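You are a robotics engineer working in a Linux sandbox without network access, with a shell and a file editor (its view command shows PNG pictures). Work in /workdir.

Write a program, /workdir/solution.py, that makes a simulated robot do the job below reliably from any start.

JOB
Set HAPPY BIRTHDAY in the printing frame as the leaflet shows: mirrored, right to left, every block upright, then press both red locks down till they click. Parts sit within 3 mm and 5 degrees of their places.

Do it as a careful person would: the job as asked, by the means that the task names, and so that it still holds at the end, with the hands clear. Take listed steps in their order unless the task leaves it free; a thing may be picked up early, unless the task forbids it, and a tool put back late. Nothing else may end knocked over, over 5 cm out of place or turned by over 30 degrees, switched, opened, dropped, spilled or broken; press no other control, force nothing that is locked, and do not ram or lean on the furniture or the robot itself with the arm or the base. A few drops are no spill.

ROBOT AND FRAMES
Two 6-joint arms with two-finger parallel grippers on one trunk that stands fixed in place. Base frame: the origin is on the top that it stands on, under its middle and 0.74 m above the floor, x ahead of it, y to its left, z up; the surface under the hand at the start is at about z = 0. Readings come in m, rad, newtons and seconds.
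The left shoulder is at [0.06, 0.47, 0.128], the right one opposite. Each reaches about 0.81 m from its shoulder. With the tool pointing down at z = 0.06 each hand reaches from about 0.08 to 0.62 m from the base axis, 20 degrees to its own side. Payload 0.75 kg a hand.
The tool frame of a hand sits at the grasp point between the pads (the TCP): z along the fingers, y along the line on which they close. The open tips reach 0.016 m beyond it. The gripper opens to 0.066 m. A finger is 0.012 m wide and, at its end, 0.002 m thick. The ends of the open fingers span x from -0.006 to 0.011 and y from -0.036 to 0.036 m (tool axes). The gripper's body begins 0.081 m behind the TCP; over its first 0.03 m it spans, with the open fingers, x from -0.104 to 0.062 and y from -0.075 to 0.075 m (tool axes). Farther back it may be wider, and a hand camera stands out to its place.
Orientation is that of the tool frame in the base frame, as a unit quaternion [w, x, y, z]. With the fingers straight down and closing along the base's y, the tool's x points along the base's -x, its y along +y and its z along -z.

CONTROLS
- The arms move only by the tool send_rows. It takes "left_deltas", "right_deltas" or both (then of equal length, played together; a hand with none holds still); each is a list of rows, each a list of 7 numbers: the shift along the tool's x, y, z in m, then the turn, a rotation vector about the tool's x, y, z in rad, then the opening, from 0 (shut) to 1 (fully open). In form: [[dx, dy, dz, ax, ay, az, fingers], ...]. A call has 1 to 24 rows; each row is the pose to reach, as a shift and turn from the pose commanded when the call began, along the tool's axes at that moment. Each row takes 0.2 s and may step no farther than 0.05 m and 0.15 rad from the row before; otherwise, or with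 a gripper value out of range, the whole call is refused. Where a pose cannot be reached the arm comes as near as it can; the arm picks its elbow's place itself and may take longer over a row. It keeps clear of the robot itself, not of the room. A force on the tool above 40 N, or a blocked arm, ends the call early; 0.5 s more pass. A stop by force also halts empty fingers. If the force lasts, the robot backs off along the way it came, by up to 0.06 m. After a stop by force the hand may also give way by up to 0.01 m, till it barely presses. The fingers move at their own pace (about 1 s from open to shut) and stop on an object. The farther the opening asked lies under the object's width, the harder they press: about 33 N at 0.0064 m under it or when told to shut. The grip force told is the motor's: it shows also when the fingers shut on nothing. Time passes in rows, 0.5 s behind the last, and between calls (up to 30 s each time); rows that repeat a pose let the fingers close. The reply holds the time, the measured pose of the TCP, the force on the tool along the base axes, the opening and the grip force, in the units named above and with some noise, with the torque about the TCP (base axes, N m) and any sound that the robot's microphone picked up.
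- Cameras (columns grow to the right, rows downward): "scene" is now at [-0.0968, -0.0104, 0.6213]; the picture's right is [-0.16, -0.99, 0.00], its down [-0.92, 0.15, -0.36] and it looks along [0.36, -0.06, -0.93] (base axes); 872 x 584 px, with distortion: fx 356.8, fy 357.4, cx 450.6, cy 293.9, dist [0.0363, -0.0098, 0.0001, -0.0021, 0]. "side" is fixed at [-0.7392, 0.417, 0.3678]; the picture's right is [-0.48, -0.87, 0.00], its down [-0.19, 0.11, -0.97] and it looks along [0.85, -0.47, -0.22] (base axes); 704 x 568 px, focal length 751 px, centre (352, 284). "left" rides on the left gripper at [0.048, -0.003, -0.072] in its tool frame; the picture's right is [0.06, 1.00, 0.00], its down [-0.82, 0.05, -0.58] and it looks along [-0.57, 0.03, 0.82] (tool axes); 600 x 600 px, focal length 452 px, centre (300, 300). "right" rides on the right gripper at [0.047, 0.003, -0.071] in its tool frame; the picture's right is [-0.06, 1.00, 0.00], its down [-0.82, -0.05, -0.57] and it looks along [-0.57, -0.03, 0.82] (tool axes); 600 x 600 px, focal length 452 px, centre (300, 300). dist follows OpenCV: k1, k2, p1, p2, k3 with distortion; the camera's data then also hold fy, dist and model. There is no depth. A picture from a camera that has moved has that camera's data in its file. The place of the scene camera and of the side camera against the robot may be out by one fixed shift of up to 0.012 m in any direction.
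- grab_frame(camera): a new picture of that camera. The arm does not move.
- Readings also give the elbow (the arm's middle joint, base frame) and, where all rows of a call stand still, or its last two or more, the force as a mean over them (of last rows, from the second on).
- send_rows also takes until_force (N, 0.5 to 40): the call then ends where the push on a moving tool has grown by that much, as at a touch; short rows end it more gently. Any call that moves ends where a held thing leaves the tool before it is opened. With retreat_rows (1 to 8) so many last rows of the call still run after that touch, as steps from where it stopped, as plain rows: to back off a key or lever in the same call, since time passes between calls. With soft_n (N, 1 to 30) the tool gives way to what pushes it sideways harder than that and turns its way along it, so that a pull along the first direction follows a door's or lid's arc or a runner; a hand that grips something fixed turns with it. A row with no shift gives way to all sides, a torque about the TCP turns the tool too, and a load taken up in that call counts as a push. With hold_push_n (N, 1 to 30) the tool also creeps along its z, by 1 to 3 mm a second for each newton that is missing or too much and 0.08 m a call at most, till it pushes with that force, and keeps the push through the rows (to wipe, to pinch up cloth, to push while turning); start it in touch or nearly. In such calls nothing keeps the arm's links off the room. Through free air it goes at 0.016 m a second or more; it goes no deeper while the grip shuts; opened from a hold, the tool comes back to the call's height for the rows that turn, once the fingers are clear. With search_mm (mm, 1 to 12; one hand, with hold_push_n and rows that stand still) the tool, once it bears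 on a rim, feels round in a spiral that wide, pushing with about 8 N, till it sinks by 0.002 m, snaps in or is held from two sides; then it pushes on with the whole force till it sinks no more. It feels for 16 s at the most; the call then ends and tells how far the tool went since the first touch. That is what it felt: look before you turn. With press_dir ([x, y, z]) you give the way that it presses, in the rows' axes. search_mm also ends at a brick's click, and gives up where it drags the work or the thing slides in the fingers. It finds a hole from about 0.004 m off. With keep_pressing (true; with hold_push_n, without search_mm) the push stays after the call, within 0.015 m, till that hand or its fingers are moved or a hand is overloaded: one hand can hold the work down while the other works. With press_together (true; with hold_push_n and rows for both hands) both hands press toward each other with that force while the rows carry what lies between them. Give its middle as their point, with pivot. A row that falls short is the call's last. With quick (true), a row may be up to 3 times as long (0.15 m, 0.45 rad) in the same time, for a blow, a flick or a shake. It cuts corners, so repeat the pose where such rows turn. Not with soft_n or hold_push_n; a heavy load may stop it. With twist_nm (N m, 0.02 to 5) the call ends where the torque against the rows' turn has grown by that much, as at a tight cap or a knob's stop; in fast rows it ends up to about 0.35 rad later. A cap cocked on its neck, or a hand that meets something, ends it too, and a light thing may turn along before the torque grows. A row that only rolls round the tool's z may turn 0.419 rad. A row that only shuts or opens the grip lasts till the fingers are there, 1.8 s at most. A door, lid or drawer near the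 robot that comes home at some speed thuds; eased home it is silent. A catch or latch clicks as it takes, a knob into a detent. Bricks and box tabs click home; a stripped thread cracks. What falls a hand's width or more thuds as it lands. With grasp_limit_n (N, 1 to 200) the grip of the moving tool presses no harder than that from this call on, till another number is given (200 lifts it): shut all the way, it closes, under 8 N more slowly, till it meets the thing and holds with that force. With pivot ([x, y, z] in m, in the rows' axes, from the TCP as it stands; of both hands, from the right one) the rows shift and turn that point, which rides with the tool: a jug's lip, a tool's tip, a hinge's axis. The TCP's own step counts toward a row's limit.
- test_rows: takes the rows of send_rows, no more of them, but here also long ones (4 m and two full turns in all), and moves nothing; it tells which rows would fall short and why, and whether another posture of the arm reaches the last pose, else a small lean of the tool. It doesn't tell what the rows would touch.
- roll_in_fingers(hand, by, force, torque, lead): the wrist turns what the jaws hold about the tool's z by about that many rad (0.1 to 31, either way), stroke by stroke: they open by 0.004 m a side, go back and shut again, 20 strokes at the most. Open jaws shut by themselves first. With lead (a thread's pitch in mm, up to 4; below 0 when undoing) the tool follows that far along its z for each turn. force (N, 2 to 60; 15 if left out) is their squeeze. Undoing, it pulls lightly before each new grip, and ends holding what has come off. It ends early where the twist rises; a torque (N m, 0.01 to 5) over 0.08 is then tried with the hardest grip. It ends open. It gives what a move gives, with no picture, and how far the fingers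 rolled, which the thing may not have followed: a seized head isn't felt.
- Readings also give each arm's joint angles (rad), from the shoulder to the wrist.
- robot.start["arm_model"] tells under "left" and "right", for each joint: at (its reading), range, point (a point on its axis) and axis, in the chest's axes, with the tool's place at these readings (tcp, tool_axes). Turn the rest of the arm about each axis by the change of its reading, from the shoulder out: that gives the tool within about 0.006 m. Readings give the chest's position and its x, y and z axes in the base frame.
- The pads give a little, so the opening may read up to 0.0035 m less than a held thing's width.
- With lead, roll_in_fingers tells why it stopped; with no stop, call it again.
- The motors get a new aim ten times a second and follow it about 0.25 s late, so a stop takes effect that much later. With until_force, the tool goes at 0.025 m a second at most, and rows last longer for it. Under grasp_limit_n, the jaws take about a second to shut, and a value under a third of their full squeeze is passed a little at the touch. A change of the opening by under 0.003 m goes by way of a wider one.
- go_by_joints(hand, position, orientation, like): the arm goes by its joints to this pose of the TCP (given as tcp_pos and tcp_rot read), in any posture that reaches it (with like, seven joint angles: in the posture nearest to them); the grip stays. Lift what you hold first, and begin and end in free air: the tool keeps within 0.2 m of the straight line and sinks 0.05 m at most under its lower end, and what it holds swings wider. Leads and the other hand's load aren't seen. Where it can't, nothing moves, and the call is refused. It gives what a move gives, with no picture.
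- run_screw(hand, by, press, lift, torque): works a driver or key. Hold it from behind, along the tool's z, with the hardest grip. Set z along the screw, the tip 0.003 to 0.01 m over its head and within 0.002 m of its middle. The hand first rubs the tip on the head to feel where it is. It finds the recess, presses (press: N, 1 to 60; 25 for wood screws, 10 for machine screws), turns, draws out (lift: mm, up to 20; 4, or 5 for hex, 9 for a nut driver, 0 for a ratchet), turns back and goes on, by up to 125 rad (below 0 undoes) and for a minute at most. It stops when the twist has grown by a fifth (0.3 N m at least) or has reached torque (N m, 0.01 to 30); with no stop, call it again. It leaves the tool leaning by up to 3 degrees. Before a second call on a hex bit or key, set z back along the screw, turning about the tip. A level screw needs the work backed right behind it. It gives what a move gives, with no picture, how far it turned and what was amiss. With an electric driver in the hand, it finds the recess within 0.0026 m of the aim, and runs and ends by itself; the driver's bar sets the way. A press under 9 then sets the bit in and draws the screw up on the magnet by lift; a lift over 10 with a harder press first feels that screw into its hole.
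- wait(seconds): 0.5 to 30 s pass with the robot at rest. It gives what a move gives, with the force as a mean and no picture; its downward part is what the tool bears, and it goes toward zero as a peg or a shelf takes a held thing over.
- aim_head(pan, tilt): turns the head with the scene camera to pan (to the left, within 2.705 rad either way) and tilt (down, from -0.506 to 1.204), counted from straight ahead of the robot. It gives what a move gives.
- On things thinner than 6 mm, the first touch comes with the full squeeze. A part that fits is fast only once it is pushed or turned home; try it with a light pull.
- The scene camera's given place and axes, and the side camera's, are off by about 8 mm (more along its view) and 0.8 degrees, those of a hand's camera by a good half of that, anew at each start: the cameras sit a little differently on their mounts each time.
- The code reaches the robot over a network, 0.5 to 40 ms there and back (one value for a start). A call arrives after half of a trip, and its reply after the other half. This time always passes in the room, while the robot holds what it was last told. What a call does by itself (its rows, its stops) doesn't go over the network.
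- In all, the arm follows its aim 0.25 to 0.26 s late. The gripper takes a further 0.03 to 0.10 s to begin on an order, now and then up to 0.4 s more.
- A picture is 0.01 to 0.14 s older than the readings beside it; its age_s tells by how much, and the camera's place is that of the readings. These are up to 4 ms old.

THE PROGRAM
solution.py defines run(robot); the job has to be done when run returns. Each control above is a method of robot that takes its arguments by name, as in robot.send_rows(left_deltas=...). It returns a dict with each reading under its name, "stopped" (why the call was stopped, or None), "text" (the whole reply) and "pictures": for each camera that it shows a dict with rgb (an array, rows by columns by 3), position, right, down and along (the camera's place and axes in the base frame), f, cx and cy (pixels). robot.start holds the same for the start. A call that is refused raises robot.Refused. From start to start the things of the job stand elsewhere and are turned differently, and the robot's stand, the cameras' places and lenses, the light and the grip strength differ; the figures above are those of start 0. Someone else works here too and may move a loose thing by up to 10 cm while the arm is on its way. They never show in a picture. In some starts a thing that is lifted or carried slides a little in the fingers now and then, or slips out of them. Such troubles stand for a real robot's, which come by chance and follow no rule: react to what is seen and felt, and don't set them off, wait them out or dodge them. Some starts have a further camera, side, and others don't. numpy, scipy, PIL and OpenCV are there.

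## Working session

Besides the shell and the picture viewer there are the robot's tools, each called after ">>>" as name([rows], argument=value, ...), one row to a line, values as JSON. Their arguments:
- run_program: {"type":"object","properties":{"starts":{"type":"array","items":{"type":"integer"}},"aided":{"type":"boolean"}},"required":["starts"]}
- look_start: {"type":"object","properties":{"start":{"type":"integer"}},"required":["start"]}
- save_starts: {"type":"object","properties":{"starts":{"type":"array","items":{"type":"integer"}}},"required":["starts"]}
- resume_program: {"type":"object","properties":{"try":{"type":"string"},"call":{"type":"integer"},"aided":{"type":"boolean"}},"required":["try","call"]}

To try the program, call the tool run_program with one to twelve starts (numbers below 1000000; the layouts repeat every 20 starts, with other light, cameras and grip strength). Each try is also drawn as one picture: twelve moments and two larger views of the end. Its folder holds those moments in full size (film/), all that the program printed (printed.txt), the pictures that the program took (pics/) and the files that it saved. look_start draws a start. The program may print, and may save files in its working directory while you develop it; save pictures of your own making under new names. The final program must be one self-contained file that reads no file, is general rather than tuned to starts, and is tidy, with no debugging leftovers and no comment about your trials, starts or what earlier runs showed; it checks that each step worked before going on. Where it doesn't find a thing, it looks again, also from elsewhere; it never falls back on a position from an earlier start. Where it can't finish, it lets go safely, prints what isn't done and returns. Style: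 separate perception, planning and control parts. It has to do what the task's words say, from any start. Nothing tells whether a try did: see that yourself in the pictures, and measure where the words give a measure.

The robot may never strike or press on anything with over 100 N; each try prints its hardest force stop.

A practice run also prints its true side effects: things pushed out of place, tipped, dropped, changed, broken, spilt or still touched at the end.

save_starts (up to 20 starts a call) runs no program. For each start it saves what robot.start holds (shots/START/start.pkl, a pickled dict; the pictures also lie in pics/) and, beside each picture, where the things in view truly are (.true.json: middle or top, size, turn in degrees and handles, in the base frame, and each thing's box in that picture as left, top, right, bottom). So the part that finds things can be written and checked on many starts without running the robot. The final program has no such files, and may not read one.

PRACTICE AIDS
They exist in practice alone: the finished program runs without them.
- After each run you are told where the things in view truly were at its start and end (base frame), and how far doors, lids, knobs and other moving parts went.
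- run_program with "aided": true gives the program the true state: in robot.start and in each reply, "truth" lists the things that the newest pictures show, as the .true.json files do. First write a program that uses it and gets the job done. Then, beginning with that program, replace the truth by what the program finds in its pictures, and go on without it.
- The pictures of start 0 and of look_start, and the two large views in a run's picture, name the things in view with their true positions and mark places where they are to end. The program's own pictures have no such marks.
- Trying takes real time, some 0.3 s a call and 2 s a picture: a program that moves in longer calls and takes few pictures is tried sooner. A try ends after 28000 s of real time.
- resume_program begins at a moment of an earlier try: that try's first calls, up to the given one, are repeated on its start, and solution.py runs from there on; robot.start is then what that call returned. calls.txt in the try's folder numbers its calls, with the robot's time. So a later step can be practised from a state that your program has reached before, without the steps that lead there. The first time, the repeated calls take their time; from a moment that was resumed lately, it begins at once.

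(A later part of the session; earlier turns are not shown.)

```bash
cd /workdir; cat parts/d_things.py parts/e_body.py
```

```text
# ======================================================================================================
# Perception: fingers, frame and parts
# ======================================================================================================

WORK_AREA = ((-40.0, 360.0), (-440.0, 440.0))
MATCH_CELL, MATCH_HALF, MATCH_SHIFT = 0.8, 26, 11  # a template's cell; its half size and its shifts, in cells
MATCH_YAWS = np.arange(-180, 180, 10) * DEG


def white_of(picture):
    """The colour of the table: that of the less wood-coloured among the well lit pixels."""
    pixels = picture["rgb"][::4, ::4].reshape(-1, 3).astype(float)
    pixels = pixels[pixels.sum(1) > 0.5 * np.percentile(pixels.sum(1), 80)]
    shares = 3 * pixels / pixels.sum(1, keepdims=True)
    warmth = shares[:, 0] - shares[:, 2]
    return np.median(shares[warmth <= np.percentile(warmth, 40)], 0)


def plan_grid(x_range, y_range, z, cell):
    """Points of a level plane, laid out as a picture from above: +x up, +y to the left."""
    x, y = np.meshgrid(np.arange(x_range[1], x_range[0] - cell / 2, -cell),
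                       np.arange(y_range[1], y_range[0] - cell / 2, -cell), indexing="ij")
    return np.stack([x, y, np.full_like(x, z)], -1)


def blobs(mask, grid, least_area, most_area):
    """The points of each patch of a mask over a grid of 1 mm."""
    count, labels, stats, _ = cv2.connectedComponentsWithStats(mask.astype(np.uint8))
    return [grid[labels == k] for k in range(1, count) if least_area <= stats[k, cv2.CC_STAT_AREA] <= most_area]


def disc(radius):
    return cv2.getStructuringElement(cv2.MORPH_ELLIPSE, (2 * radius + 1, 2 * radius + 1))


# ---- fingers -----------------------------------------------------------------------------------------

def finger_solids(opening):
    """What the fingers hide from their hand's camera, as convex solids in the tool's axes."""
    solids = []
    for side in (1, -1):
        outline = finger_outline(opening, side)
        root = [outline[1] + 2.6 * (outline[0] - outline[1]), outline[3] + 1.9 * (outline[4] - outline[3])]
        solids.append(np.vstack([outline, root, root[1] + (0, 40 * side, 0)]))
    return solids


def fit_mount(picture, mount, opening):
    """Where a hand's camera really sits on the tool, by the fingers in its picture; None if unclear."""
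    def model(eye, reach):
        edges = Edges()
        for side in (1, -1):
            outline = finger_outline(opening, side)
            edges.line(outline[0], outline[1], (1, 0, 0), LIGHT, 1, 1.2)
            edges.line(outline[2], outline[3], (0, -side, 0), LIGHT, 1, 0.6)
            edges.line(outline[3], outline[4], (0, -side, 0), LIGHT, 1, 1.5)
        return edges

    fit = fit_edges(View(picture, mount), model, Pose.at(), [4] * 3 + [0.004] * 3, (60, 40, 20, 10, 5, 3, 2))
    return fit.pose.inv @ mount if fit.support() > 0.75 else None


# ---- frame -------------------------------------------------------------------------------------------

def rectangle_sides(x_range, y_range, z):
    """Start, end and outward direction of each side."""
    (x0, x1), (y0, y1) = x_range, y_range
    return [(vec(x1, y0, z), vec(x1, y1, z), vec(1, 0, 0)), (vec(x0, y0, z), vec(x0, y1, z), vec(-1, 0, 0)),
            (vec(x0, y1, z), vec(x1, y1, z), vec(0, 1, 0)), (vec(x0, y0, z), vec(x1, y0, z), vec(0, -1, 0))]


def wall_angle(eye, start, end, facing, height):
    """The angle under which a wall below an edge appears; negative if it is turned away."""
    nearest = np.clip(eye, start, end)
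    return height * ((eye - nearest) @ facing) / max(eye[2] - start[2], 1) / np.linalg.norm(eye - nearest)


def frame_model(eye, reach):
    """The coloured marks first; the grey edges, which are easily mixed up, only once the fit is close."""
    edges = Edges()
    for start, end, outward in rectangle_sides(BAR_X, (-BAR_HALF_LENGTH, BAR_HALF_LENGTH), BAR_TOP):
        edges.line(start, end, outward, YELLOW if reach > 4 else LIGHT, -1, 3 if outward[0] else 1.2, weight=2)
    around = np.array([turn(k * 30 * DEG * UP)[:, 0] for k in range(12)])
    for x in ROW_X:
        edges.add(vec(x, DOT_Y, FRAME_FLOOR) + DOT_RADIUS * around, np.cross(UP, around), around, RED, -1, 2)
    if reach > 9:
        return edges
    (x, y), (across, along) = FRAME_HALF, CHANNEL_HALF
    for start, end, outward in rectangle_sides((-x, x), (-y, y), FRAME_TOP):
        angle = wall_angle(eye, start, end, outward, FRAME_TOP)
        if not -0.002 < angle < 0.009:
            edges.line(start, end, outward, LIGHT, 0 if angle < 0 else -1, 4)
    if reach > 4:
        return edges
    wall = (CHANNEL_RIM - FRAME_FLOOR) * UP
    for x in ROW_X:
        for start, end, outward in rectangle_sides((x - across, x + across), (-along, along), CHANNEL_RIM):
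            if wall_angle(eye, start, end, -outward, wall[2]) > 0.009:
                edges.line(start, end, outward, LIGHT, 1, 4 if outward[0] else 2, weight=0.5)
                edges.line(start - wall, end - wall, outward, LIGHT, -1, 4 if outward[0] else 2, weight=0.5)
    return edges


def spot_frames(view):
    """Rough poses of the frame, from patches that look like its yellow bar; the likeliest first."""
    grid = plan_grid(*WORK_AREA, BAR_TOP, 1.0)
    yellow, in_sight = view.sample(blur(view.features[YELLOW], 1), grid)
    red, _ = view.sample(view.features[RED], grid)
    found = []
    for points in blobs((yellow > 0.15) & (yellow > 1.3 * red) & in_sight, grid, 400, 2000):
        (x, y), sides, degrees = cv2.minAreaRect(points[:, :2].astype(np.float32))
        yaw = wrap((degrees + (90 if sides[0] > sides[1] else 0)) * DEG, np.pi)
        misfit = abs(max(sides) - 2 * BAR_HALF_LENGTH) / 20 + abs(min(sides) - np.ptp(BAR_X)) / 6
        if misfit < 2:
            found.append((misfit, Pose.at(x, y, 0, yaw) @ Pose.at(-np.mean(BAR_X))))
    return [pose for _, pose in sorted(found, key=lambda item: item[0])]


def fit_frame(view, guess, solids=(), rough=False):
    """The frame near a guess, behind some solids; None if the picture does not bear it out."""
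    hidden = view.hiding(solids)
    spread = [8, 8, 8, 0.05, 0.05, 0.05] if rough else [3, 3, 1.5, 0.008, 0.008, 0.03]
    fit = fit_edges(view, frame_model, guess, spread, (30, 15, 8, 6, 3, 2) if rough else (14, 8, 6, 3, 2), hidden)
    note("  frame", fit.support(), fit.matched.sum(), degs((guess.inv @ fit.pose).step))  # dev
    return fit if fit.support() > 0.65 and fit.matched.sum() > (40 if rough else 15) else None


def find_frame(view, guesses=(), solids=()):
    """The frame, roughly where it is guessed or wherever else its bar shows; None if it isn't seen."""
    fits = (fit_frame(view, guess, solids, rough=True) for guess in [*guesses, *spot_frames(view)])
    return next((fit for fit in fits if fit), None)


# ---- parts -------------------------------------------------------------------------------------------

def add_glyph_edges(edges, kind, eye):
    """The border between the raised glyph, its flanks included, and the wood."""
    points, normals = glyph_outline(kind)
    rays = eye - points - GLYPH_TOP * UP
    facing = ((rays * normals).sum(1) > 0)[:, None]
    sweep = rays / rays[:, 2:] * (GLYPH_TOP - BODY_HEIGHT) * np.where(facing, 1, -1)
    free = ~np.any([on_glyph(kind, points + 0.8 * normals + share * sweep) for share in np.linspace(0, 1, 4)], 0)
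    behind = points + 0.5 * normals + np.where(facing, 0, sweep)
    free &= (abs(behind[:, :2]) < half_size(kind)).all(1)
    points = points + np.where(facing, BODY_HEIGHT, GLYPH_TOP) * UP
    edges.add(points[free], np.cross(UP, normals[free]), normals[free], BARE, 1)


def add_outline_edges(edges, kind, eye):
    """The outline of a part's body against things of another colour."""
    rounding, colour = (LOCK_ROUNDING, PAINT) if kind == LOCK else (0.0, WOOD)
    half = vec(*half_size(kind), body_height(kind) / 2) - rounding
    middle, axes = body_height(kind) / 2 * UP, np.eye(3)
    for (i, j, k), a, b in itertools.product(((0, 1, 2), (1, 2, 0), (2, 0, 1)), (1, -1), (1, -1)):
        centre = middle + a * half[i] * axes[i] + b * half[j] * axes[j]
        ray = eye - centre
        if (a * ray[i] > 0) != (b * ray[j] > 0):
            outward = unit(np.cross(ray, axes[k]))
            outward *= np.sign(outward @ (centre - middle))
            centre += rounding * outward
            edges.line(centre - half[k] * axes[k], centre + half[k] * axes[k], outward, colour, -1, 1.0)


def screened(points, eye, boxes):
    """Which points are hidden from the eye by boxes close to them; a box is a pose and its corners."""
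    rays = points[:, None] + np.arange(0, 30, 1.5)[:, None] * unit(eye - points)[:, None]
    hidden = np.zeros(len(points), bool)
    for pose, corners in boxes:
        local = pose.inv(rays)
        hidden |= ((local > corners.min(0) - 0.5) & (local < corners.max(0) + 0.5)).all(-1).any(-1)
    return hidden


def fit_part(view, part, spread, hidden=None, reaches=(6, 3, 2), boxes=()):
    """A part near where it is thought to be, and the share of its edges that the picture bears out."""
    def model(eye, reach):
        edges = Edges()
        (add_outline_edges if part.kind == LOCK else add_glyph_edges)(edges, part.kind, eye)
        edges.rows = [edges.table[~screened(part.pose(edges.table[:, :3]), view.pose.p, boxes)]]
        return edges

    fit = fit_edges(view, model, part.pose, spread, reaches, hidden)
    return Part(part.kind, fit.pose), fit.matched.sum() / max(fit.seen.sum(), 25)


def dot_solids(frame):
    """The red dots in the channels, which must not be taken for a piece of a lock."""
    return [frame(box_corners(*(vec(x, DOT_Y, FRAME_FLOOR) + k * vec(DOT_RADIUS, DOT_RADIUS, 0) for k in (-1, 1))))
            for x in ROW_X]


def fit_held(view, part, tool, frame):
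    """The part in the fingers, which may have slid or swung between the pads; None if it isn't seen."""
    hidden = view.hiding(dot_solids(frame) if part.kind == LOCK else [], onto=np.zeros_like(view.hidden))
    free = abs(part.pose.R.T @ tool.R[:, 1]) < 0.5
    spread = np.r_[np.where(free, 2.0, 0.7), np.where(free, 0.02, 0.06)]
    best, support = fit_part(view, part, spread, hidden, reaches=(14, 8, 4, 2))
    if support < 0.8:
        pads = tool @ Pose.at(*(PAD_END - 4 * UP))
        for aside, down, swing in itertools.product((0, -4, 4), (0, 4, 8, -4), (0, -0.25, 0.25)):
            slid = part.within(pads @ Pose.from_step(vec(aside, 0, down, 0, swing, 0)) @ pads.inv)
            other, its_support = fit_part(view, slid, spread * 1.5, hidden, reaches=(14, 8, 4, 2))
            if its_support > support + 0.05:
                best, support = other, its_support
    note("  held", support, degs((part.pose.inv @ best.pose).step))  # dev
    return best if support > 0.55 else None


@lru_cache
def glyph_templates(kind):
    """For each of the yaws tried: the glyph and the block's top face, seen from above."""
    half = MATCH_CELL * MATCH_HALF
    grid = plan_grid((-half, half), (-half, half), 0, MATCH_CELL)
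    points = np.array([Pose.at(yaw=-yaw)(grid) for yaw in MATCH_YAWS])
    return on_glyph(kind, points), (abs(points[..., :2]) < half_size(kind)).all(-1)


def match_glyph(view, spot, kind):
    """The upright block of a kind that best matches the picture round a spot on its top, and how well."""
    half, side = MATCH_CELL * (MATCH_HALF + MATCH_SHIFT), 2 * MATCH_HALF + 1
    grid = plan_grid((-half, half), (-half, half), 0, MATCH_CELL) + spot
    wood, in_sight = view.sample(view.warmth, grid)
    windows = sliding_window_view(wood * in_sight, (side, side)).reshape(-1, side * side).T
    ray = spot - view.pose.p
    sweep = ray[:2] / -ray[2] * (GLYPH_TOP - BODY_HEIGHT) / MATCH_CELL
    shifts = [np.round(share * sweep).astype(int) for share in (0, 0.5, 1)]
    glyphs, tops = glyph_templates(kind)
    dark = np.any([np.roll(glyphs, shift, (1, 2)) for shift in shifts], 0)
    masks = (np.roll(tops, shifts[-1], (1, 2)) | dark).reshape(len(dark), -1).astype(np.float32)
    area = masks.sum(1, keepdims=True)
    light = masks - dark.reshape(len(dark), -1)
    light = unit(light - masks * light.sum(1, keepdims=True) / area)
    variance = masks @ windows ** 2 - (masks @ windows) ** 2 / area
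    scores = light @ windows / np.sqrt(np.maximum(variance, 0) + 9 * area)
    yaw, place = np.unravel_index(scores.argmax(), scores.shape)
    row, column = divmod(place, 2 * MATCH_SHIFT + 1)
    foot = grid[row + MATCH_HALF, column + MATCH_HALF] - GLYPH_TOP * UP
    return Part(kind, Pose.at(*foot, MATCH_YAWS[yaw])), scores.max()


def glyph_spots(view, z):
    """Where narrow colourless strokes lie within wood, taken to be at the height z."""
    grid = plan_grid(*WORK_AREA, z, 1.0)
    wood, in_sight = view.sample(view.warmth, grid)
    filled = cv2.morphologyEx(wood * in_sight, cv2.MORPH_CLOSE, disc(5))
    strokes = np.clip((filled - wood) / np.maximum(filled, 25) - 0.3, 0, 0.4) * 2.5 * in_sight
    density = blur(cv2.filter2D(strokes, -1, disc(12) / disc(12).sum()), 3)
    return list(grid[(density > 0.07) & (density == cv2.dilate(density, disc(9)))])


def red_patches(view, z):
    grid = plan_grid(*WORK_AREA, z, 1.0)
    red, in_sight = view.sample(blur(view.features[RED], 0.7), grid)
    return blobs((red > 0.22) & in_sight, grid, 180, 1200)


def match_lock(view, patch, foot_z):
    """The upright lock whose outline best covers a red patch, and how well."""
    def outline(points):
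        return cv2.convexHull(view.project(points).astype(np.float32))

    seen, (x, y, _) = outline(patch), patch.mean(0)
    best_score, best = -1, None
    for yaw in np.arange(-90, 90, 5) * DEG:
        lock = Part(LOCK, Pose.at(x, y, foot_z, yaw))
        drawn = outline(lock.corners)
        shared = cv2.intersectConvexConvex(seen, drawn)[0]
        score = shared / (cv2.contourArea(seen) + cv2.contourArea(drawn) - shared)
        if score > best_score:
            best_score, best = score, lock
    return best, best_score


def in_plain_sight(view, spot):
    """Whether a part with its top at this spot would be seen whole, and steeply enough to read."""
    around = spot + box_corners((-13, -13, 0), (13, 13, 0))
    return unit(view.pose.p - spot)[2] > 0.7 and view.shows(view.project(around)).all()


def least_turned(part):
    """Of the two ways to take a part that looks the same after half a turn, the one that faces ahead."""
    if part.kind in ("H", "I", LOCK) and part.pose.R[0, 0] < 0:
        return part.within(part.pose @ Pose.at(yaw=np.pi) @ part.pose.inv)
    return part


def read_block(view, spot, kinds):
    """The block under a spot and how sure that is: the best matches of the kinds are tried on the edges."""
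    matches = sorted((match_glyph(view, spot, kind) for kind in kinds), key=lambda match: -match[1])
    tried = []
    for guess, score in matches[:3]:
        part, support = fit_part(view, guess, [3, 3, 5, 0.005, 0.005, 0.1], reaches=(5, 3, 2))
        tried.append((part, (2 * score + support) / 3))
    return max(tried, key=lambda match: match[1])


def read_lock(view, patch):
    guess, _ = match_lock(view, patch, TRAY_TOP)
    return fit_part(view, guess, [3, 3, 3, 0.005, 0.005, 0.2], reaches=(10, 6, 3, 2))


def find_parts(view, known=()):
    """The upright parts that are in plain sight, apart from some known ones."""
    def worth_reading(spot):
        return in_plain_sight(view, spot) and all(part.distance_to(spot[None]) > 3 for part in known)

    found = [read_block(view, spot, STROKES) for spot in glyph_spots(view, TRAY_TOP + GLYPH_TOP) if worth_reading(spot)]
    found += [read_lock(view, patch) for patch in red_patches(view, TRAY_TOP + 10) if worth_reading(patch.mean(0))]
    note([(p.kind, round(float(s), 2), p.pose.p) for p, s in found])  # dev
    parts = []
    for part, score in sorted(found, key=lambda match: -match[1]):
        if score > 0.72 and all(other.distance_to(part.middle[None]) > 3 for other in [*known, *parts]):
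            parts.append(least_turned(part))
    return parts


def confirm(view, part, boxes=()):
    """A resting part from close by; None if it isn't where it was thought to be."""
    seen, support = fit_part(view, part, [2, 2, 2, 0.015, 0.015, 0.06], reaches=(14, 8, 4, 2), boxes=boxes)
    note("  confirm", part.kind, support, degs((part.pose.inv @ seen.pose).step))  # dev
    return seen if support > 0.7 else None


# ======================================================================================================
# Perception: where the hands really are
# ======================================================================================================

JOINTS = [0, 1, 3, 4, 5, 6]  # the robot lists a seventh that it doesn't have


def read_tool(reading, side):
    w, x, y, z = reading[f"{side}_tcp_rot"]
    return Pose(Rotation.from_quat([x, y, z, w]).as_matrix(), 1000 * np.array(reading[f"{side}_tcp_pos"]))


class Chain:
    """The joints of an arm as the robot describes them."""

    def __init__(self, start, side):
        model, chest = start["arm_model"][side], np.array(start["chest position"])
        self.zero = np.array(model["at"])[JOINTS]
        self.limits = np.array(model["range"])[JOINTS].T
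        self.axes = unit(np.array(model["axis"])[JOINTS])
        self.points = 1000 * (np.array(model["point"])[JOINTS] + chest)
        self.tool = Pose(turn(rotvec_of(np.array(model["tool_axes"]).T)), 1000 * (np.array(model["tcp"]) + chest))

    def links(self, joints):
        """The tool's pose, and each joint's axis and a point on it."""
        link, axes, points = Pose.at(), [], []
        for axis, point, R in zip(self.axes, self.points, turn(self.axes * (joints - self.zero)[:, None])):
            axes.append(link.R @ axis)
            points.append(link(point))
            link = link @ Pose(R, point - R @ point)
        return link @ self.tool, np.array(axes), np.array(points)

    def forward(self, joints):
        return self.links(joints)[0]

    def inverse(self, goal, joints):
        """The joint angles for a pose, in the posture nearest to the given ones."""
        for _ in range(40):
            tool, axes, points = self.links(joints)
            jacobian = np.hstack([np.cross(axes, tool.p - points), axes]).T
            step = np.linalg.lstsq(jacobian, tool.error_to(goal), rcond=None)[0]
            joints = joints + step * min(1.0, 0.4 / max(abs(step).max(), 1e-9))
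            if abs(step).max() < 1e-4:
                break
        return joints


@dataclass
class Body:
    """An arm as it truly is: its joints are off their readings, and its camera off its mount."""
    chain: Chain
    mount: Pose
    offsets: np.ndarray = field(default_factory=lambda: np.zeros(6))
    flange: Pose = Pose.at()

    def tool(self, joints):
        return self.chain.forward(joints + self.offsets) @ self.flange

    def joints_for(self, tool, near):
        """The joint readings at which the tool is at a pose; None if that is out of reach."""
        joints = self.chain.inverse(tool @ self.flange.inv, near + self.offsets) - self.offsets
        low, high = self.chain.limits
        there = abs(self.tool(joints).error_to(tool)).max() < 0.01
        return joints if there and (low + 0.03 < joints).all() and (joints < high - 0.03).all() else None


def calibrate(body, sightings):
    """The body and the frame's pose that explain some sightings of the frame, and the worst misfit.

    A sighting holds the joint readings, the frame's pose as the camera saw it and that fit's information.
    """
    spread = np.r_[0.008, 0.02, 0.02, [0.04] * 3, [0.7] * 3, [0.002] * 3, 100, 100, 1]
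    noise = np.diag(np.r_[[0.12] * 3, [0.0008] * 3] ** 2)
    weights = [np.linalg.cholesky(np.linalg.inv(np.linalg.inv(information + 1e-3 * np.eye(6)) + noise)).T
               for _, _, information in sightings]
    first = body.tool(sightings[0][0]) @ body.mount @ sightings[0][1]

    def unpack(x):
        frame = Pose.at(first.p[0] + x[12], first.p[1] + x[13], 0, first.yaw + x[14])
        return replace(body, offsets=x[:6], flange=Pose.from_step(x[6:12])), frame

    def misfits(x):
        trial, frame = unpack(x)
        return np.array([(frame.inv @ trial.tool(joints) @ trial.mount @ seen).step for joints, seen, _ in sightings])

    def residuals(x):
        return np.concatenate([w @ miss for w, miss in zip(weights, misfits(x))] + [x / spread])

    best = least_squares(residuals, np.zeros(15), x_scale=spread).x
    return *unpack(best), np.linalg.norm(misfits(best)[:, :3], axis=1).max()
```

```bash
cd /workdir; cat parts/f_plan.py parts/g_arm.py
```

```text
# ======================================================================================================
# Planning
# ======================================================================================================

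GRIP_HEIGHT = 10.5  # of the fingers' ends over a part's foot: they stay clear of the frame when it is set
CARRY_HEIGHT = 41.0  # of a carried part's foot: over all that stands on the trays and in the frame
WRIST_LENGTH = 195.0  # from the wrist to the TCP
EASY_REACH, FULL_REACH = 565.0, 592.0  # from the shoulder to the wrist
GRIPPER_BODY = np.array([(x, y, z) for x in np.linspace(-104, 62, 12) for y in np.linspace(-75, 75, 11)
                         for z in (-81, -111) if min(abs(x), abs(y)) < 40])
FRAME_BOX = box_corners((-FRAME_HALF[0], -FRAME_HALF[1], 0), (*FRAME_HALF, FRAME_TOP))
MOST_TILT = 38 * DEG  # of the tool when it takes up or puts down a part
MOST_DROP = 18 * DEG  # by which a part may still have to tip when it is let go


@dataclass(eq=False)
class Slot:
    """A place in the frame, and the part that has been set there; both in the frame's axes."""
    kind: str
    row: int
    place: Pose
    part: Part = None
    pressed: bool = False
    tries: int = 0

    def __str__(self):
        return f"{self.kind} in the {('far', 'near')[self.row]} row"

    def holds(self, part):
        """Whether a part, in the frame's axes, sits well here."""
        across, along, up = part.pose.p - self.place.p
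        askew = np.linalg.norm(rotvec_of(part.pose.R))
        if self.kind == LOCK:
            return abs(across) < 2 and abs(along) < 2.5 and up < LOCK_TRAVEL + 2.5 and askew < 10 * DEG
        return abs(across) < 1.5 and -1.5 < along < 2.2 and up < 3 and askew < 4 * DEG


def on_frame(part, frame, margin=0.0):
    return (abs(frame.inv(part.middle)[:2]) < vec(*FRAME_HALF) + margin).all()


def lay_out():
    """The slots in the order of the leaflet: the far row, the near row, then the locks."""
    blocks, locks = [], []
    for row, kinds in enumerate(ROWS):
        end = -CHANNEL_HALF[1]
        for kind in kinds:
            blocks.append(Slot(kind, row, Pose.at(ROW_X[row], end + WIDTHS[kind] / 2, FRAME_FLOOR)))
            end += WIDTHS[kind]
        locks.append(Slot(LOCK, row, Pose.at(ROW_X[row], (end + CHANNEL_HALF[1]) / 2 + 0.3, FRAME_FLOOR)))
    return blocks + locks


# ---- where to look from ------------------------------------------------------------------------------

def hand_down(x, y, z, heading):
    """A tool pose with the fingers pointing down and the camera toward a heading."""
    return Pose.at(x, y, z, heading) @ Pose(np.diag([1.0, -1.0, -1.0]), np.zeros(3))


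def backed(tool, distance):
    return tool @ Pose.at(z=-distance)


def rest_pose(sign):
    return hand_down(190, sign * 330, 190, sign * 90 * DEG)


def viewpoint(spot, height, heading):
    """A tool pose at some height from which the camera has a spot in plain sight between the fingers."""
    back = 0.5 * (height + 71 - spot[2]) - 47
    x, y = spot[:2] + back * vec(np.cos(heading), np.sin(heading))
    return hand_down(np.clip(x, 120 if abs(y) < 160 else 20, 250), np.clip(y, -340, 340), height, heading)


def calibration_pose(frame, sign, number):
    """A tool pose over the frame; any four in a row differ enough to tell the joints' errors apart."""
    x, y, z, yaw = ((0, 45, 150, 0), (25, -30, 95, 14), (-25, 5, 70, -14), (15, 75, 80, -8))[number % 4]
    middle = Pose.at(np.clip(frame.p[0], 145, 215), frame.p[1], 12 * (number // 4), np.clip(frame.yaw, -0.3, 0.3))
    return middle @ hand_down(x, sign * y, z, sign * (90 + yaw) * DEG)


def search_spots(scene):
    """Spots that cover all that is wood-coloured in the scene picture, bar the frame's yellow mark."""
    grid = plan_grid((10, 300), (-380, 380), 12, 1.0)
    wood, red, yellow, light = (scene.sample(blur(scene.features[k], 1), grid)[0] for k in (WOOD, RED, YELLOW, LIGHT))
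    bar = cv2.dilate(((yellow > 0.15) & (yellow > 1.3 * red)).astype(np.uint8), disc(5)) > 0
    spots = []
    for points in blobs((wood > 0.07) & (light > 4.8) & ~bar, grid, 200, np.inf):
        centred = points - points.mean(0)
        along = centred @ np.linalg.svd(centred, full_matrices=False)[2][0]
        spots += [band.mean(0) for band in np.array_split(points[np.argsort(along)], int(np.ptp(along) // 100) + 1)]
    return spots


def sweep_spots():
    """Spots that cover all of the table that the hands work on."""
    return [vec(x, y, 12) for k, y in enumerate(range(300, -301, -120)) for x in (40, 120, 200, 280)[::(-1) ** k]]


# ---- how to take a part ------------------------------------------------------------------------------

def strain(body, tool):
    """How awkward a tool pose is for an arm; infinite if it is out of reach or too near to something."""
    shoulder, housing = body.chain.points[1], tool(GRIPPER_BODY)
    outward = tool(vec(0, 0, -WRIST_LENGTH)) - shoulder
    reach = np.linalg.norm(outward)
    twist = abs(wrap(np.arctan2(tool.R[0, 1], -tool.R[1, 1]) - np.arctan2(-outward[1], -outward[0])))
    from_shoulder = np.linalg.norm(housing[:, :2] - shoulder[:2], axis=1).min()
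    from_trunk = np.linalg.norm(housing[:, :2], axis=1).min()
    if reach > FULL_REACH or twist > 155 * DEG or min(from_shoulder, from_trunk + 39) < 62 or housing[:, 2].min() < 33:
        return np.inf
    toward_leaflet = (housing[:, 0] - 0.3 * housing[:, 2] - 290).max()
    crowding = max(0, reach - EASY_REACH) / 10 + max(0, 85 - from_shoulder) / 10 + max(0, toward_leaflet) / 10
    return crowding + reach / 1000 + (twist / (90 * DEG)) ** 2 + 3 * np.arccos(min(-tool.R[2, 2], 1.0))


@lru_cache
def finger_points(opening):
    """Points all over the lower parts of both fingers, in the tool's axes."""
    rise, share, thick, side = np.array(list(itertools.product(range(0, 29, 4), (0, 0.5, 1), (0, 0.5, 1), (1, -1)))).T
    x = (-4.7 - 0.36 * rise) * (1 - share) + (5.3 + 0.2 * rise) * share
    return PAD_END + np.c_[x, side * (opening / 2 + thick * (2 + 0.44 * rise)), -rise]


@dataclass
class Surroundings:
    """What the fingers must keep clear of."""
    frame: Pose
    parts: list

    def room(self, tool, opening, floor):
        points = tool(finger_points(opening))
        near = [part for part in self.parts if np.linalg.norm(part.middle - tool.p) < 90]
        return min(points[:, 2].min() - floor, box_distance(self.frame.inv(points), FRAME_BOX) + 2,
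                   *(part.distance_to(points) for part in near))

    def opening_for(self, tool, width, floor):
        """The opening that leaves the most room round a part of some width, and that room."""
        shut = self.room(tool, width, floor) + 1.5
        room, opening = max((min(self.room(tool, width + 2 * side, floor), shut, side, 4.5), width + 2 * side)
                            for side in (7.0, 4.5, 3.2, 2.2))
        return opening, room


@dataclass
class Plan:
    """How an arm takes a part, and where it puts that down first if it can't go straight into its slot."""
    arm: object
    held: Pose  # the part in the tool's axes
    width: float
    opening: float
    cost: float
    detour: Pose = None


def held_for_setting(kind, sign, lean):
    """The grip across a part's depth, with the camera toward its own arm and the wrist leaning that way.

    On a narrow part the pads sit to the left, so that they don't reach over the neighbour on the right.
    """
    aside = np.clip(11 - WIDTHS[kind] / 2, 0, 3.5)
    pads = hand_down(0, aside, GRIP_HEIGHT + 5 * abs(np.sin(lean)), sign * 90 * DEG)
    return (pads @ Pose.from_step(vec(0, 0, 0, 0, -lean, 0)) @ Pose.at(*-PAD_END)).inv


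def setting_plans(arm, part, slot, around):
    """The ways to take a part so that it can go straight into a slot."""
    width, place = 2 * half_size(part.kind)[0], around.frame @ slot.place
    for lean in vec(0, 4, 8, 12, 16, 20, -6, -12) * DEG:
        held = held_for_setting(part.kind, arm.sign, lean)
        tool = part.pose @ held.inv
        if -tool.R[2, 2] > np.cos(MOST_TILT):
            opening, room = around.opening_for(tool, width, part.bottom)
            cost = strain(arm.body, tool) + strain(arm.body, place.shifted(33 * UP) @ held.inv)
            if room > 1.2 and cost < 9:
                yield Plan(arm, held, width, opening, cost + max(0, 3 - room))


def disorder(part, frame):
    """How much turning a part still needs before it can be set."""
    upright = part.pose.R[2, 2]
    if upright < 0.7:
        return 20 - 12 * upright
    return 4 * abs(wrap(part.pose.yaw - frame.yaw, np.pi if part.kind in ("H", "I", LOCK) else 2 * np.pi))


def ways_down(arm, load, spot, frame):
    """The ways to put a held part down on a spot: the cost, and the part's pose as it is let go."""
    for heading, tilt in itertools.product(arm.heading + np.arange(-120, 121, 15) * DEG, np.linspace(-1, 1, 9)):
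        R = hand_down(0, 0, 0, heading).R @ turn(vec(0, tilt * MOST_TILT, 0)) @ load.pose.R
        resting, drop = squared_up(R)
        R = Pose(R, UP).toward(Pose(resting, UP), 1.0 if abs(tilt) < 1 and drop < MOST_TILT / 7.5 else 0.0).R
        if drop < MOST_DROP:
            part = load.turned_to(R)
            part = part.within(Pose.at(*(spot - np.r_[part.middle[:2], part.bottom])))
            cost = strain(arm.body, part.pose @ load.pose.inv) + 12 * squared_up(R)[1]
            yield cost + disorder(part.turned_to(resting), frame), part.pose


def detour_plans(arm, part, spot, around):
    """The ways to take a part as it lies, and to put it down on a spot so that it is easier to set."""
    for axis, way, tilt in itertools.product((0, 1), (1, -1), np.linspace(-MOST_TILT, MOST_TILT, 5)):
        closing, width = way * part.pose.R[:, axis], 2 * half_size(part.kind)[axis]
        if abs(closing[2]) > np.sin(MOST_TILT):
            continue
        fingers = turn(tilt * closing) @ unit(closing[2] * closing - UP)
        pads = Pose(np.c_[np.cross(closing, fingers), closing, fingers], part.pose(GRIP_HEIGHT * UP))
        tool = pads @ Pose.at(*-PAD_END)
        opening, room = around.opening_for(tool, width, part.bottom)
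        cost = strain(arm.body, tool) + max(0, 3 - room)
        if room > 1.0 and cost < np.inf:
            load = part.within(tool.inv)
            further, pose = min(ways_down(arm, load, spot, around.frame), key=lambda way: way[0], default=(np.inf, None))
            yield Plan(arm, load.pose, width, opening, cost + further, pose)


def best_plan(plans, part):
    """The cheapest plan that the arm's joints allow; None if there is none."""
    for plan in sorted(plans, key=lambda plan: plan.cost):
        poses = [pose @ plan.held.inv for pose in (part.pose, plan.detour) if pose]
        if plan.cost < np.inf and all(plan.arm.reaches(pose) for pose in poses):
            return plan
    return None


# ======================================================================================================
# Control
# ======================================================================================================

TRAVEL, GENTLE, CREEP = 30.0, 12.0, 4.0  # the longest step of a row
MOST_ROWS, LONGEST_ROW, WIDEST_ROW = 24, 47.0, 0.14
GRIP_FORCE = 25.0

# A joint comes to rest off its command: it sags under the weight beyond it, and stiction holds it back.
WEIGHTS = vec(0.46, 0.72, 0.28)  # the shares that act at the elbow, the wrist and the TCP
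SOFTNESS = vec(0, 3.5, 3.3, 18.8, 14.3, 0) * 1e-5  # radians of sag to a millimetre of lever
STICTION = vec(5.1, 2.3, 3.5, 1.7, 1.8, 5.0) / 1000
STICTION_BY_SAG = vec(0, 0.53, 0.53, 0.15, 0.15, 0)
NEGLIGIBLE = vec(0.7, 0.8, 0.8, 2, 2, 4) / 1000  # a joint isn't driven for less


class Setback(Exception):
    """A step didn't work; the text says what was found."""


def lead(chain, joints, directions):
    """The pose to command so that the joints, each driven in its direction or not at all, end as given."""
    tool, axes, points = chain.links(joints)
    levers = np.array([-np.cross(axes, mass - points)[:, 2] for mass in (points[2], points[4], tool.p)])
    levers[0, 2:] = levers[1, 3:] = 0
    sag = SOFTNESS * (WEIGHTS @ levers)
    return chain.forward(joints - sag + directions * (STICTION + STICTION_BY_SAG * abs(sag)))


def in_short_steps(start, poses):
    """The poses, with more put between them where a row would step too far."""
    rows = []
    for before, pose in zip([start] + poses, poses):
        error = before.error_to(pose)
        count = int(max(np.linalg.norm(error[:3]) / LONGEST_ROW, np.linalg.norm(error[3:]) / WIDEST_ROW)) + 1
        rows += [before.toward(pose, k / count) for k in range(1, count)] + [pose]
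    return rows


class Arm:
    """One arm with its gripper and camera. Poses are those of the true tool, as far as that is known."""

    def __init__(self, robot, side):
        self.robot, self.side, self.sign = robot, side, 1 if side == "left" else -1
        self.heading = self.sign * 90 * DEG  # the way that the camera stands out when this arm works
        self.chain = Chain(robot.start, side)
        self.body = Body(self.chain, read_tool(robot.start, side).inv @ camera_pose(robot.start["pictures"][side]))
        self.white = None
        self.joints, self.clicks = self.chain.zero, 0
        self.frame = None  # as this arm sees it: the two arms disagree by some millimetres
        self.load = None  # the part in the fingers, in the tool's axes
        self.take_reading(robot.start)
        self.commanded = lead(self.chain, self.joints, 0)
        self.opening = FULL_OPENING

    @property
    def tool(self):
        return self.body.tool(self.joints)

    def reaches(self, tool):
        joints = self.chain.zero
        for share in (0.25, 0.5, 0.75, 1.0):
            if joints is not None:
                joints = self.body.joints_for(rest_pose(self.sign).toward(tool, share), joints)
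        return joints is not None

    def take_reading(self, reading):
        self.reading = reading
        self.width = 1000 * reading[f"{self.side}_gripper_width"]
        self.joints = self.chain.inverse(read_tool(reading, self.side), self.joints)
        self.clicks += any(sound in str(reading.get("heard")) for sound in ("click", "snap"))
        if reading.get("heard"): note("HEARD", reading["heard"])  # dev

    def call(self, control, **arguments):
        try:
            self.take_reading(getattr(self.robot, control)(**arguments))
        except self.robot.Refused as refusal:
            raise Setback(f"the robot refused a move: {refusal}") from None

    def snap(self):
        picture = self.robot.grab_frame(camera=self.side)["pictures"][self.side]
        if self.white is None:
            self.white = white_of(picture)
        return picture

    def view_of(self, picture):
        view = View(picture, self.tool @ self.body.mount, self.white)
        view.hidden = view.hiding([self.tool(solid) for solid in finger_solids(self.width)], grow=6)
        return view

    def look(self):
        return self.view_of(self.snap())

    def send(self, poses, **options):
        """Command some poses, one a row."""
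        poses = in_short_steps(self.commanded, poses)
        for first in range(0, len(poses), MOST_ROWS):
            batch = poses[first:first + MOST_ROWS]
            steps = [(self.commanded.inv @ pose).step for pose in batch]
            rows = np.array([[*step[:3] / 1000, *step[3:], self.opening / FULL_OPENING] for step in steps])
            self.call("send_rows", **{f"{self.side}_deltas": rows.tolist()}, **options)
            self.commanded = read_tool(self.reading, self.side) if self.reading["stopped"] else batch[-1]
            if self.reading["stopped"]: note("STOPPED", self.reading["stopped"], self.width, self.tool.p)  # dev
            if self.load and self.width < 8:
                raise Setback(f"the {self.load.kind} has slipped out of the fingers")
            if self.reading["stopped"]:
                raise Setback(self.reading["stopped"])

    def move(self, *goals, pace=TRAVEL, give=8.0):
        """Go through some poses in straight lines, and see that the last is reached within some give."""
        start, joints, poses = self.tool, self.joints, []
        before = joints  # dev
        for goal in goals:
            error = start.error_to(goal)
            length = max(np.linalg.norm(error[:3]), 300 * np.linalg.norm(error[3:]))
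            shares = np.sin(np.linspace(0, np.pi / 2, int(np.pi / 2 * length / pace) + 2)) ** 2
            for share, stride in zip(shares[1:], np.diff(shares)):
                previous, joints = joints, self.body.joints_for(start.toward(goal, share), joints)
                if joints is None:
                    raise Setback(f"a pose is out of the {self.side} arm's reach")
                directions = np.sign(joints - previous) * (abs(joints - previous) > stride * NEGLIGIBLE)
                poses.append(lead(self.chain, joints, directions))
            start = goal
        self.send(poses + poses[-1:])
        TRACE.append(dict(side=self.side, before=before, want=joints, got=self.joints, directions=directions, touching=False, pace=pace, error=(goal.inv @ self.tool).step, force=self.reading[self.side + "_force"], goal=goal.p, call=self.robot.count))  # dev
        if np.linalg.norm(self.tool.p - start.p) > give:
            raise Setback(f"something holds the {self.side} arm back")

    def settle(self, goal, tolerance, tries=8):
        """Nudge the hand till it is at the goal, within a shift and a turn about each of the tool's axes.

        Only what is too far off is put right, so that the other joints rest. Where a nudge falls short,
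        the next one aims beyond the goal.
        """
        tolerance, beyond = np.array(tolerance) * vec(1, 1, 1, DEG, DEG, DEG), np.zeros(6)
        miss = (goal.inv @ self.tool).step
        count = self.robot.count  # dev
        for _ in range(tries):
            off = abs(miss) > tolerance
            if not off.any():
                break
            self.move(goal @ Pose.from_step(np.where(off, beyond, miss)), pace=CREEP)
            before, miss = miss, (goal.inv @ self.tool).step
            beyond = np.where(off & (before * miss > 0), np.clip(beyond - 0.6 * miss, -3 * tolerance, 3 * tolerance), 0)
        note("  settled", self.robot.count - count, degs(miss))  # dev
        if (abs(miss) > 3 * tolerance).any():
            raise Setback(f"the {self.side} hand doesn't come to its place")

    def rise_to(self, z):
        """A pose straight above the tool, with the fingers' ends at some height at least."""
        return self.tool.shifted(UP * max(0.0, z - self.tool(PAD_END)[2]))

    def travel(self, goal, opening=FULL_OPENING):
        """Take the empty hand somewhere, over all that stands on the table."""
        if self.tool(PAD_END)[2] < 45:
            self.move(self.rise_to(58), pace=GENTLE)
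        self.opening = opening
        self.move(goal)

    def park(self):
        """Go to the rest pose, and tell the robot the commanded pose anew so that both agree on it."""
        self.travel(rest_pose(self.sign))
        x, y, z, w = Rotation.from_matrix(self.commanded.R).as_quat().tolist()
        self.call("go_by_joints", hand=self.side, position=(self.commanded.p / 1000).tolist(), orientation=[w, x, y, z])

    def grip(self):
        self.opening = 0.0
        self.send([self.commanded], grasp_limit_n=GRIP_FORCE)

    def let_go(self, opening):
        self.opening, self.load = opening, None
        self.send([self.commanded])
```

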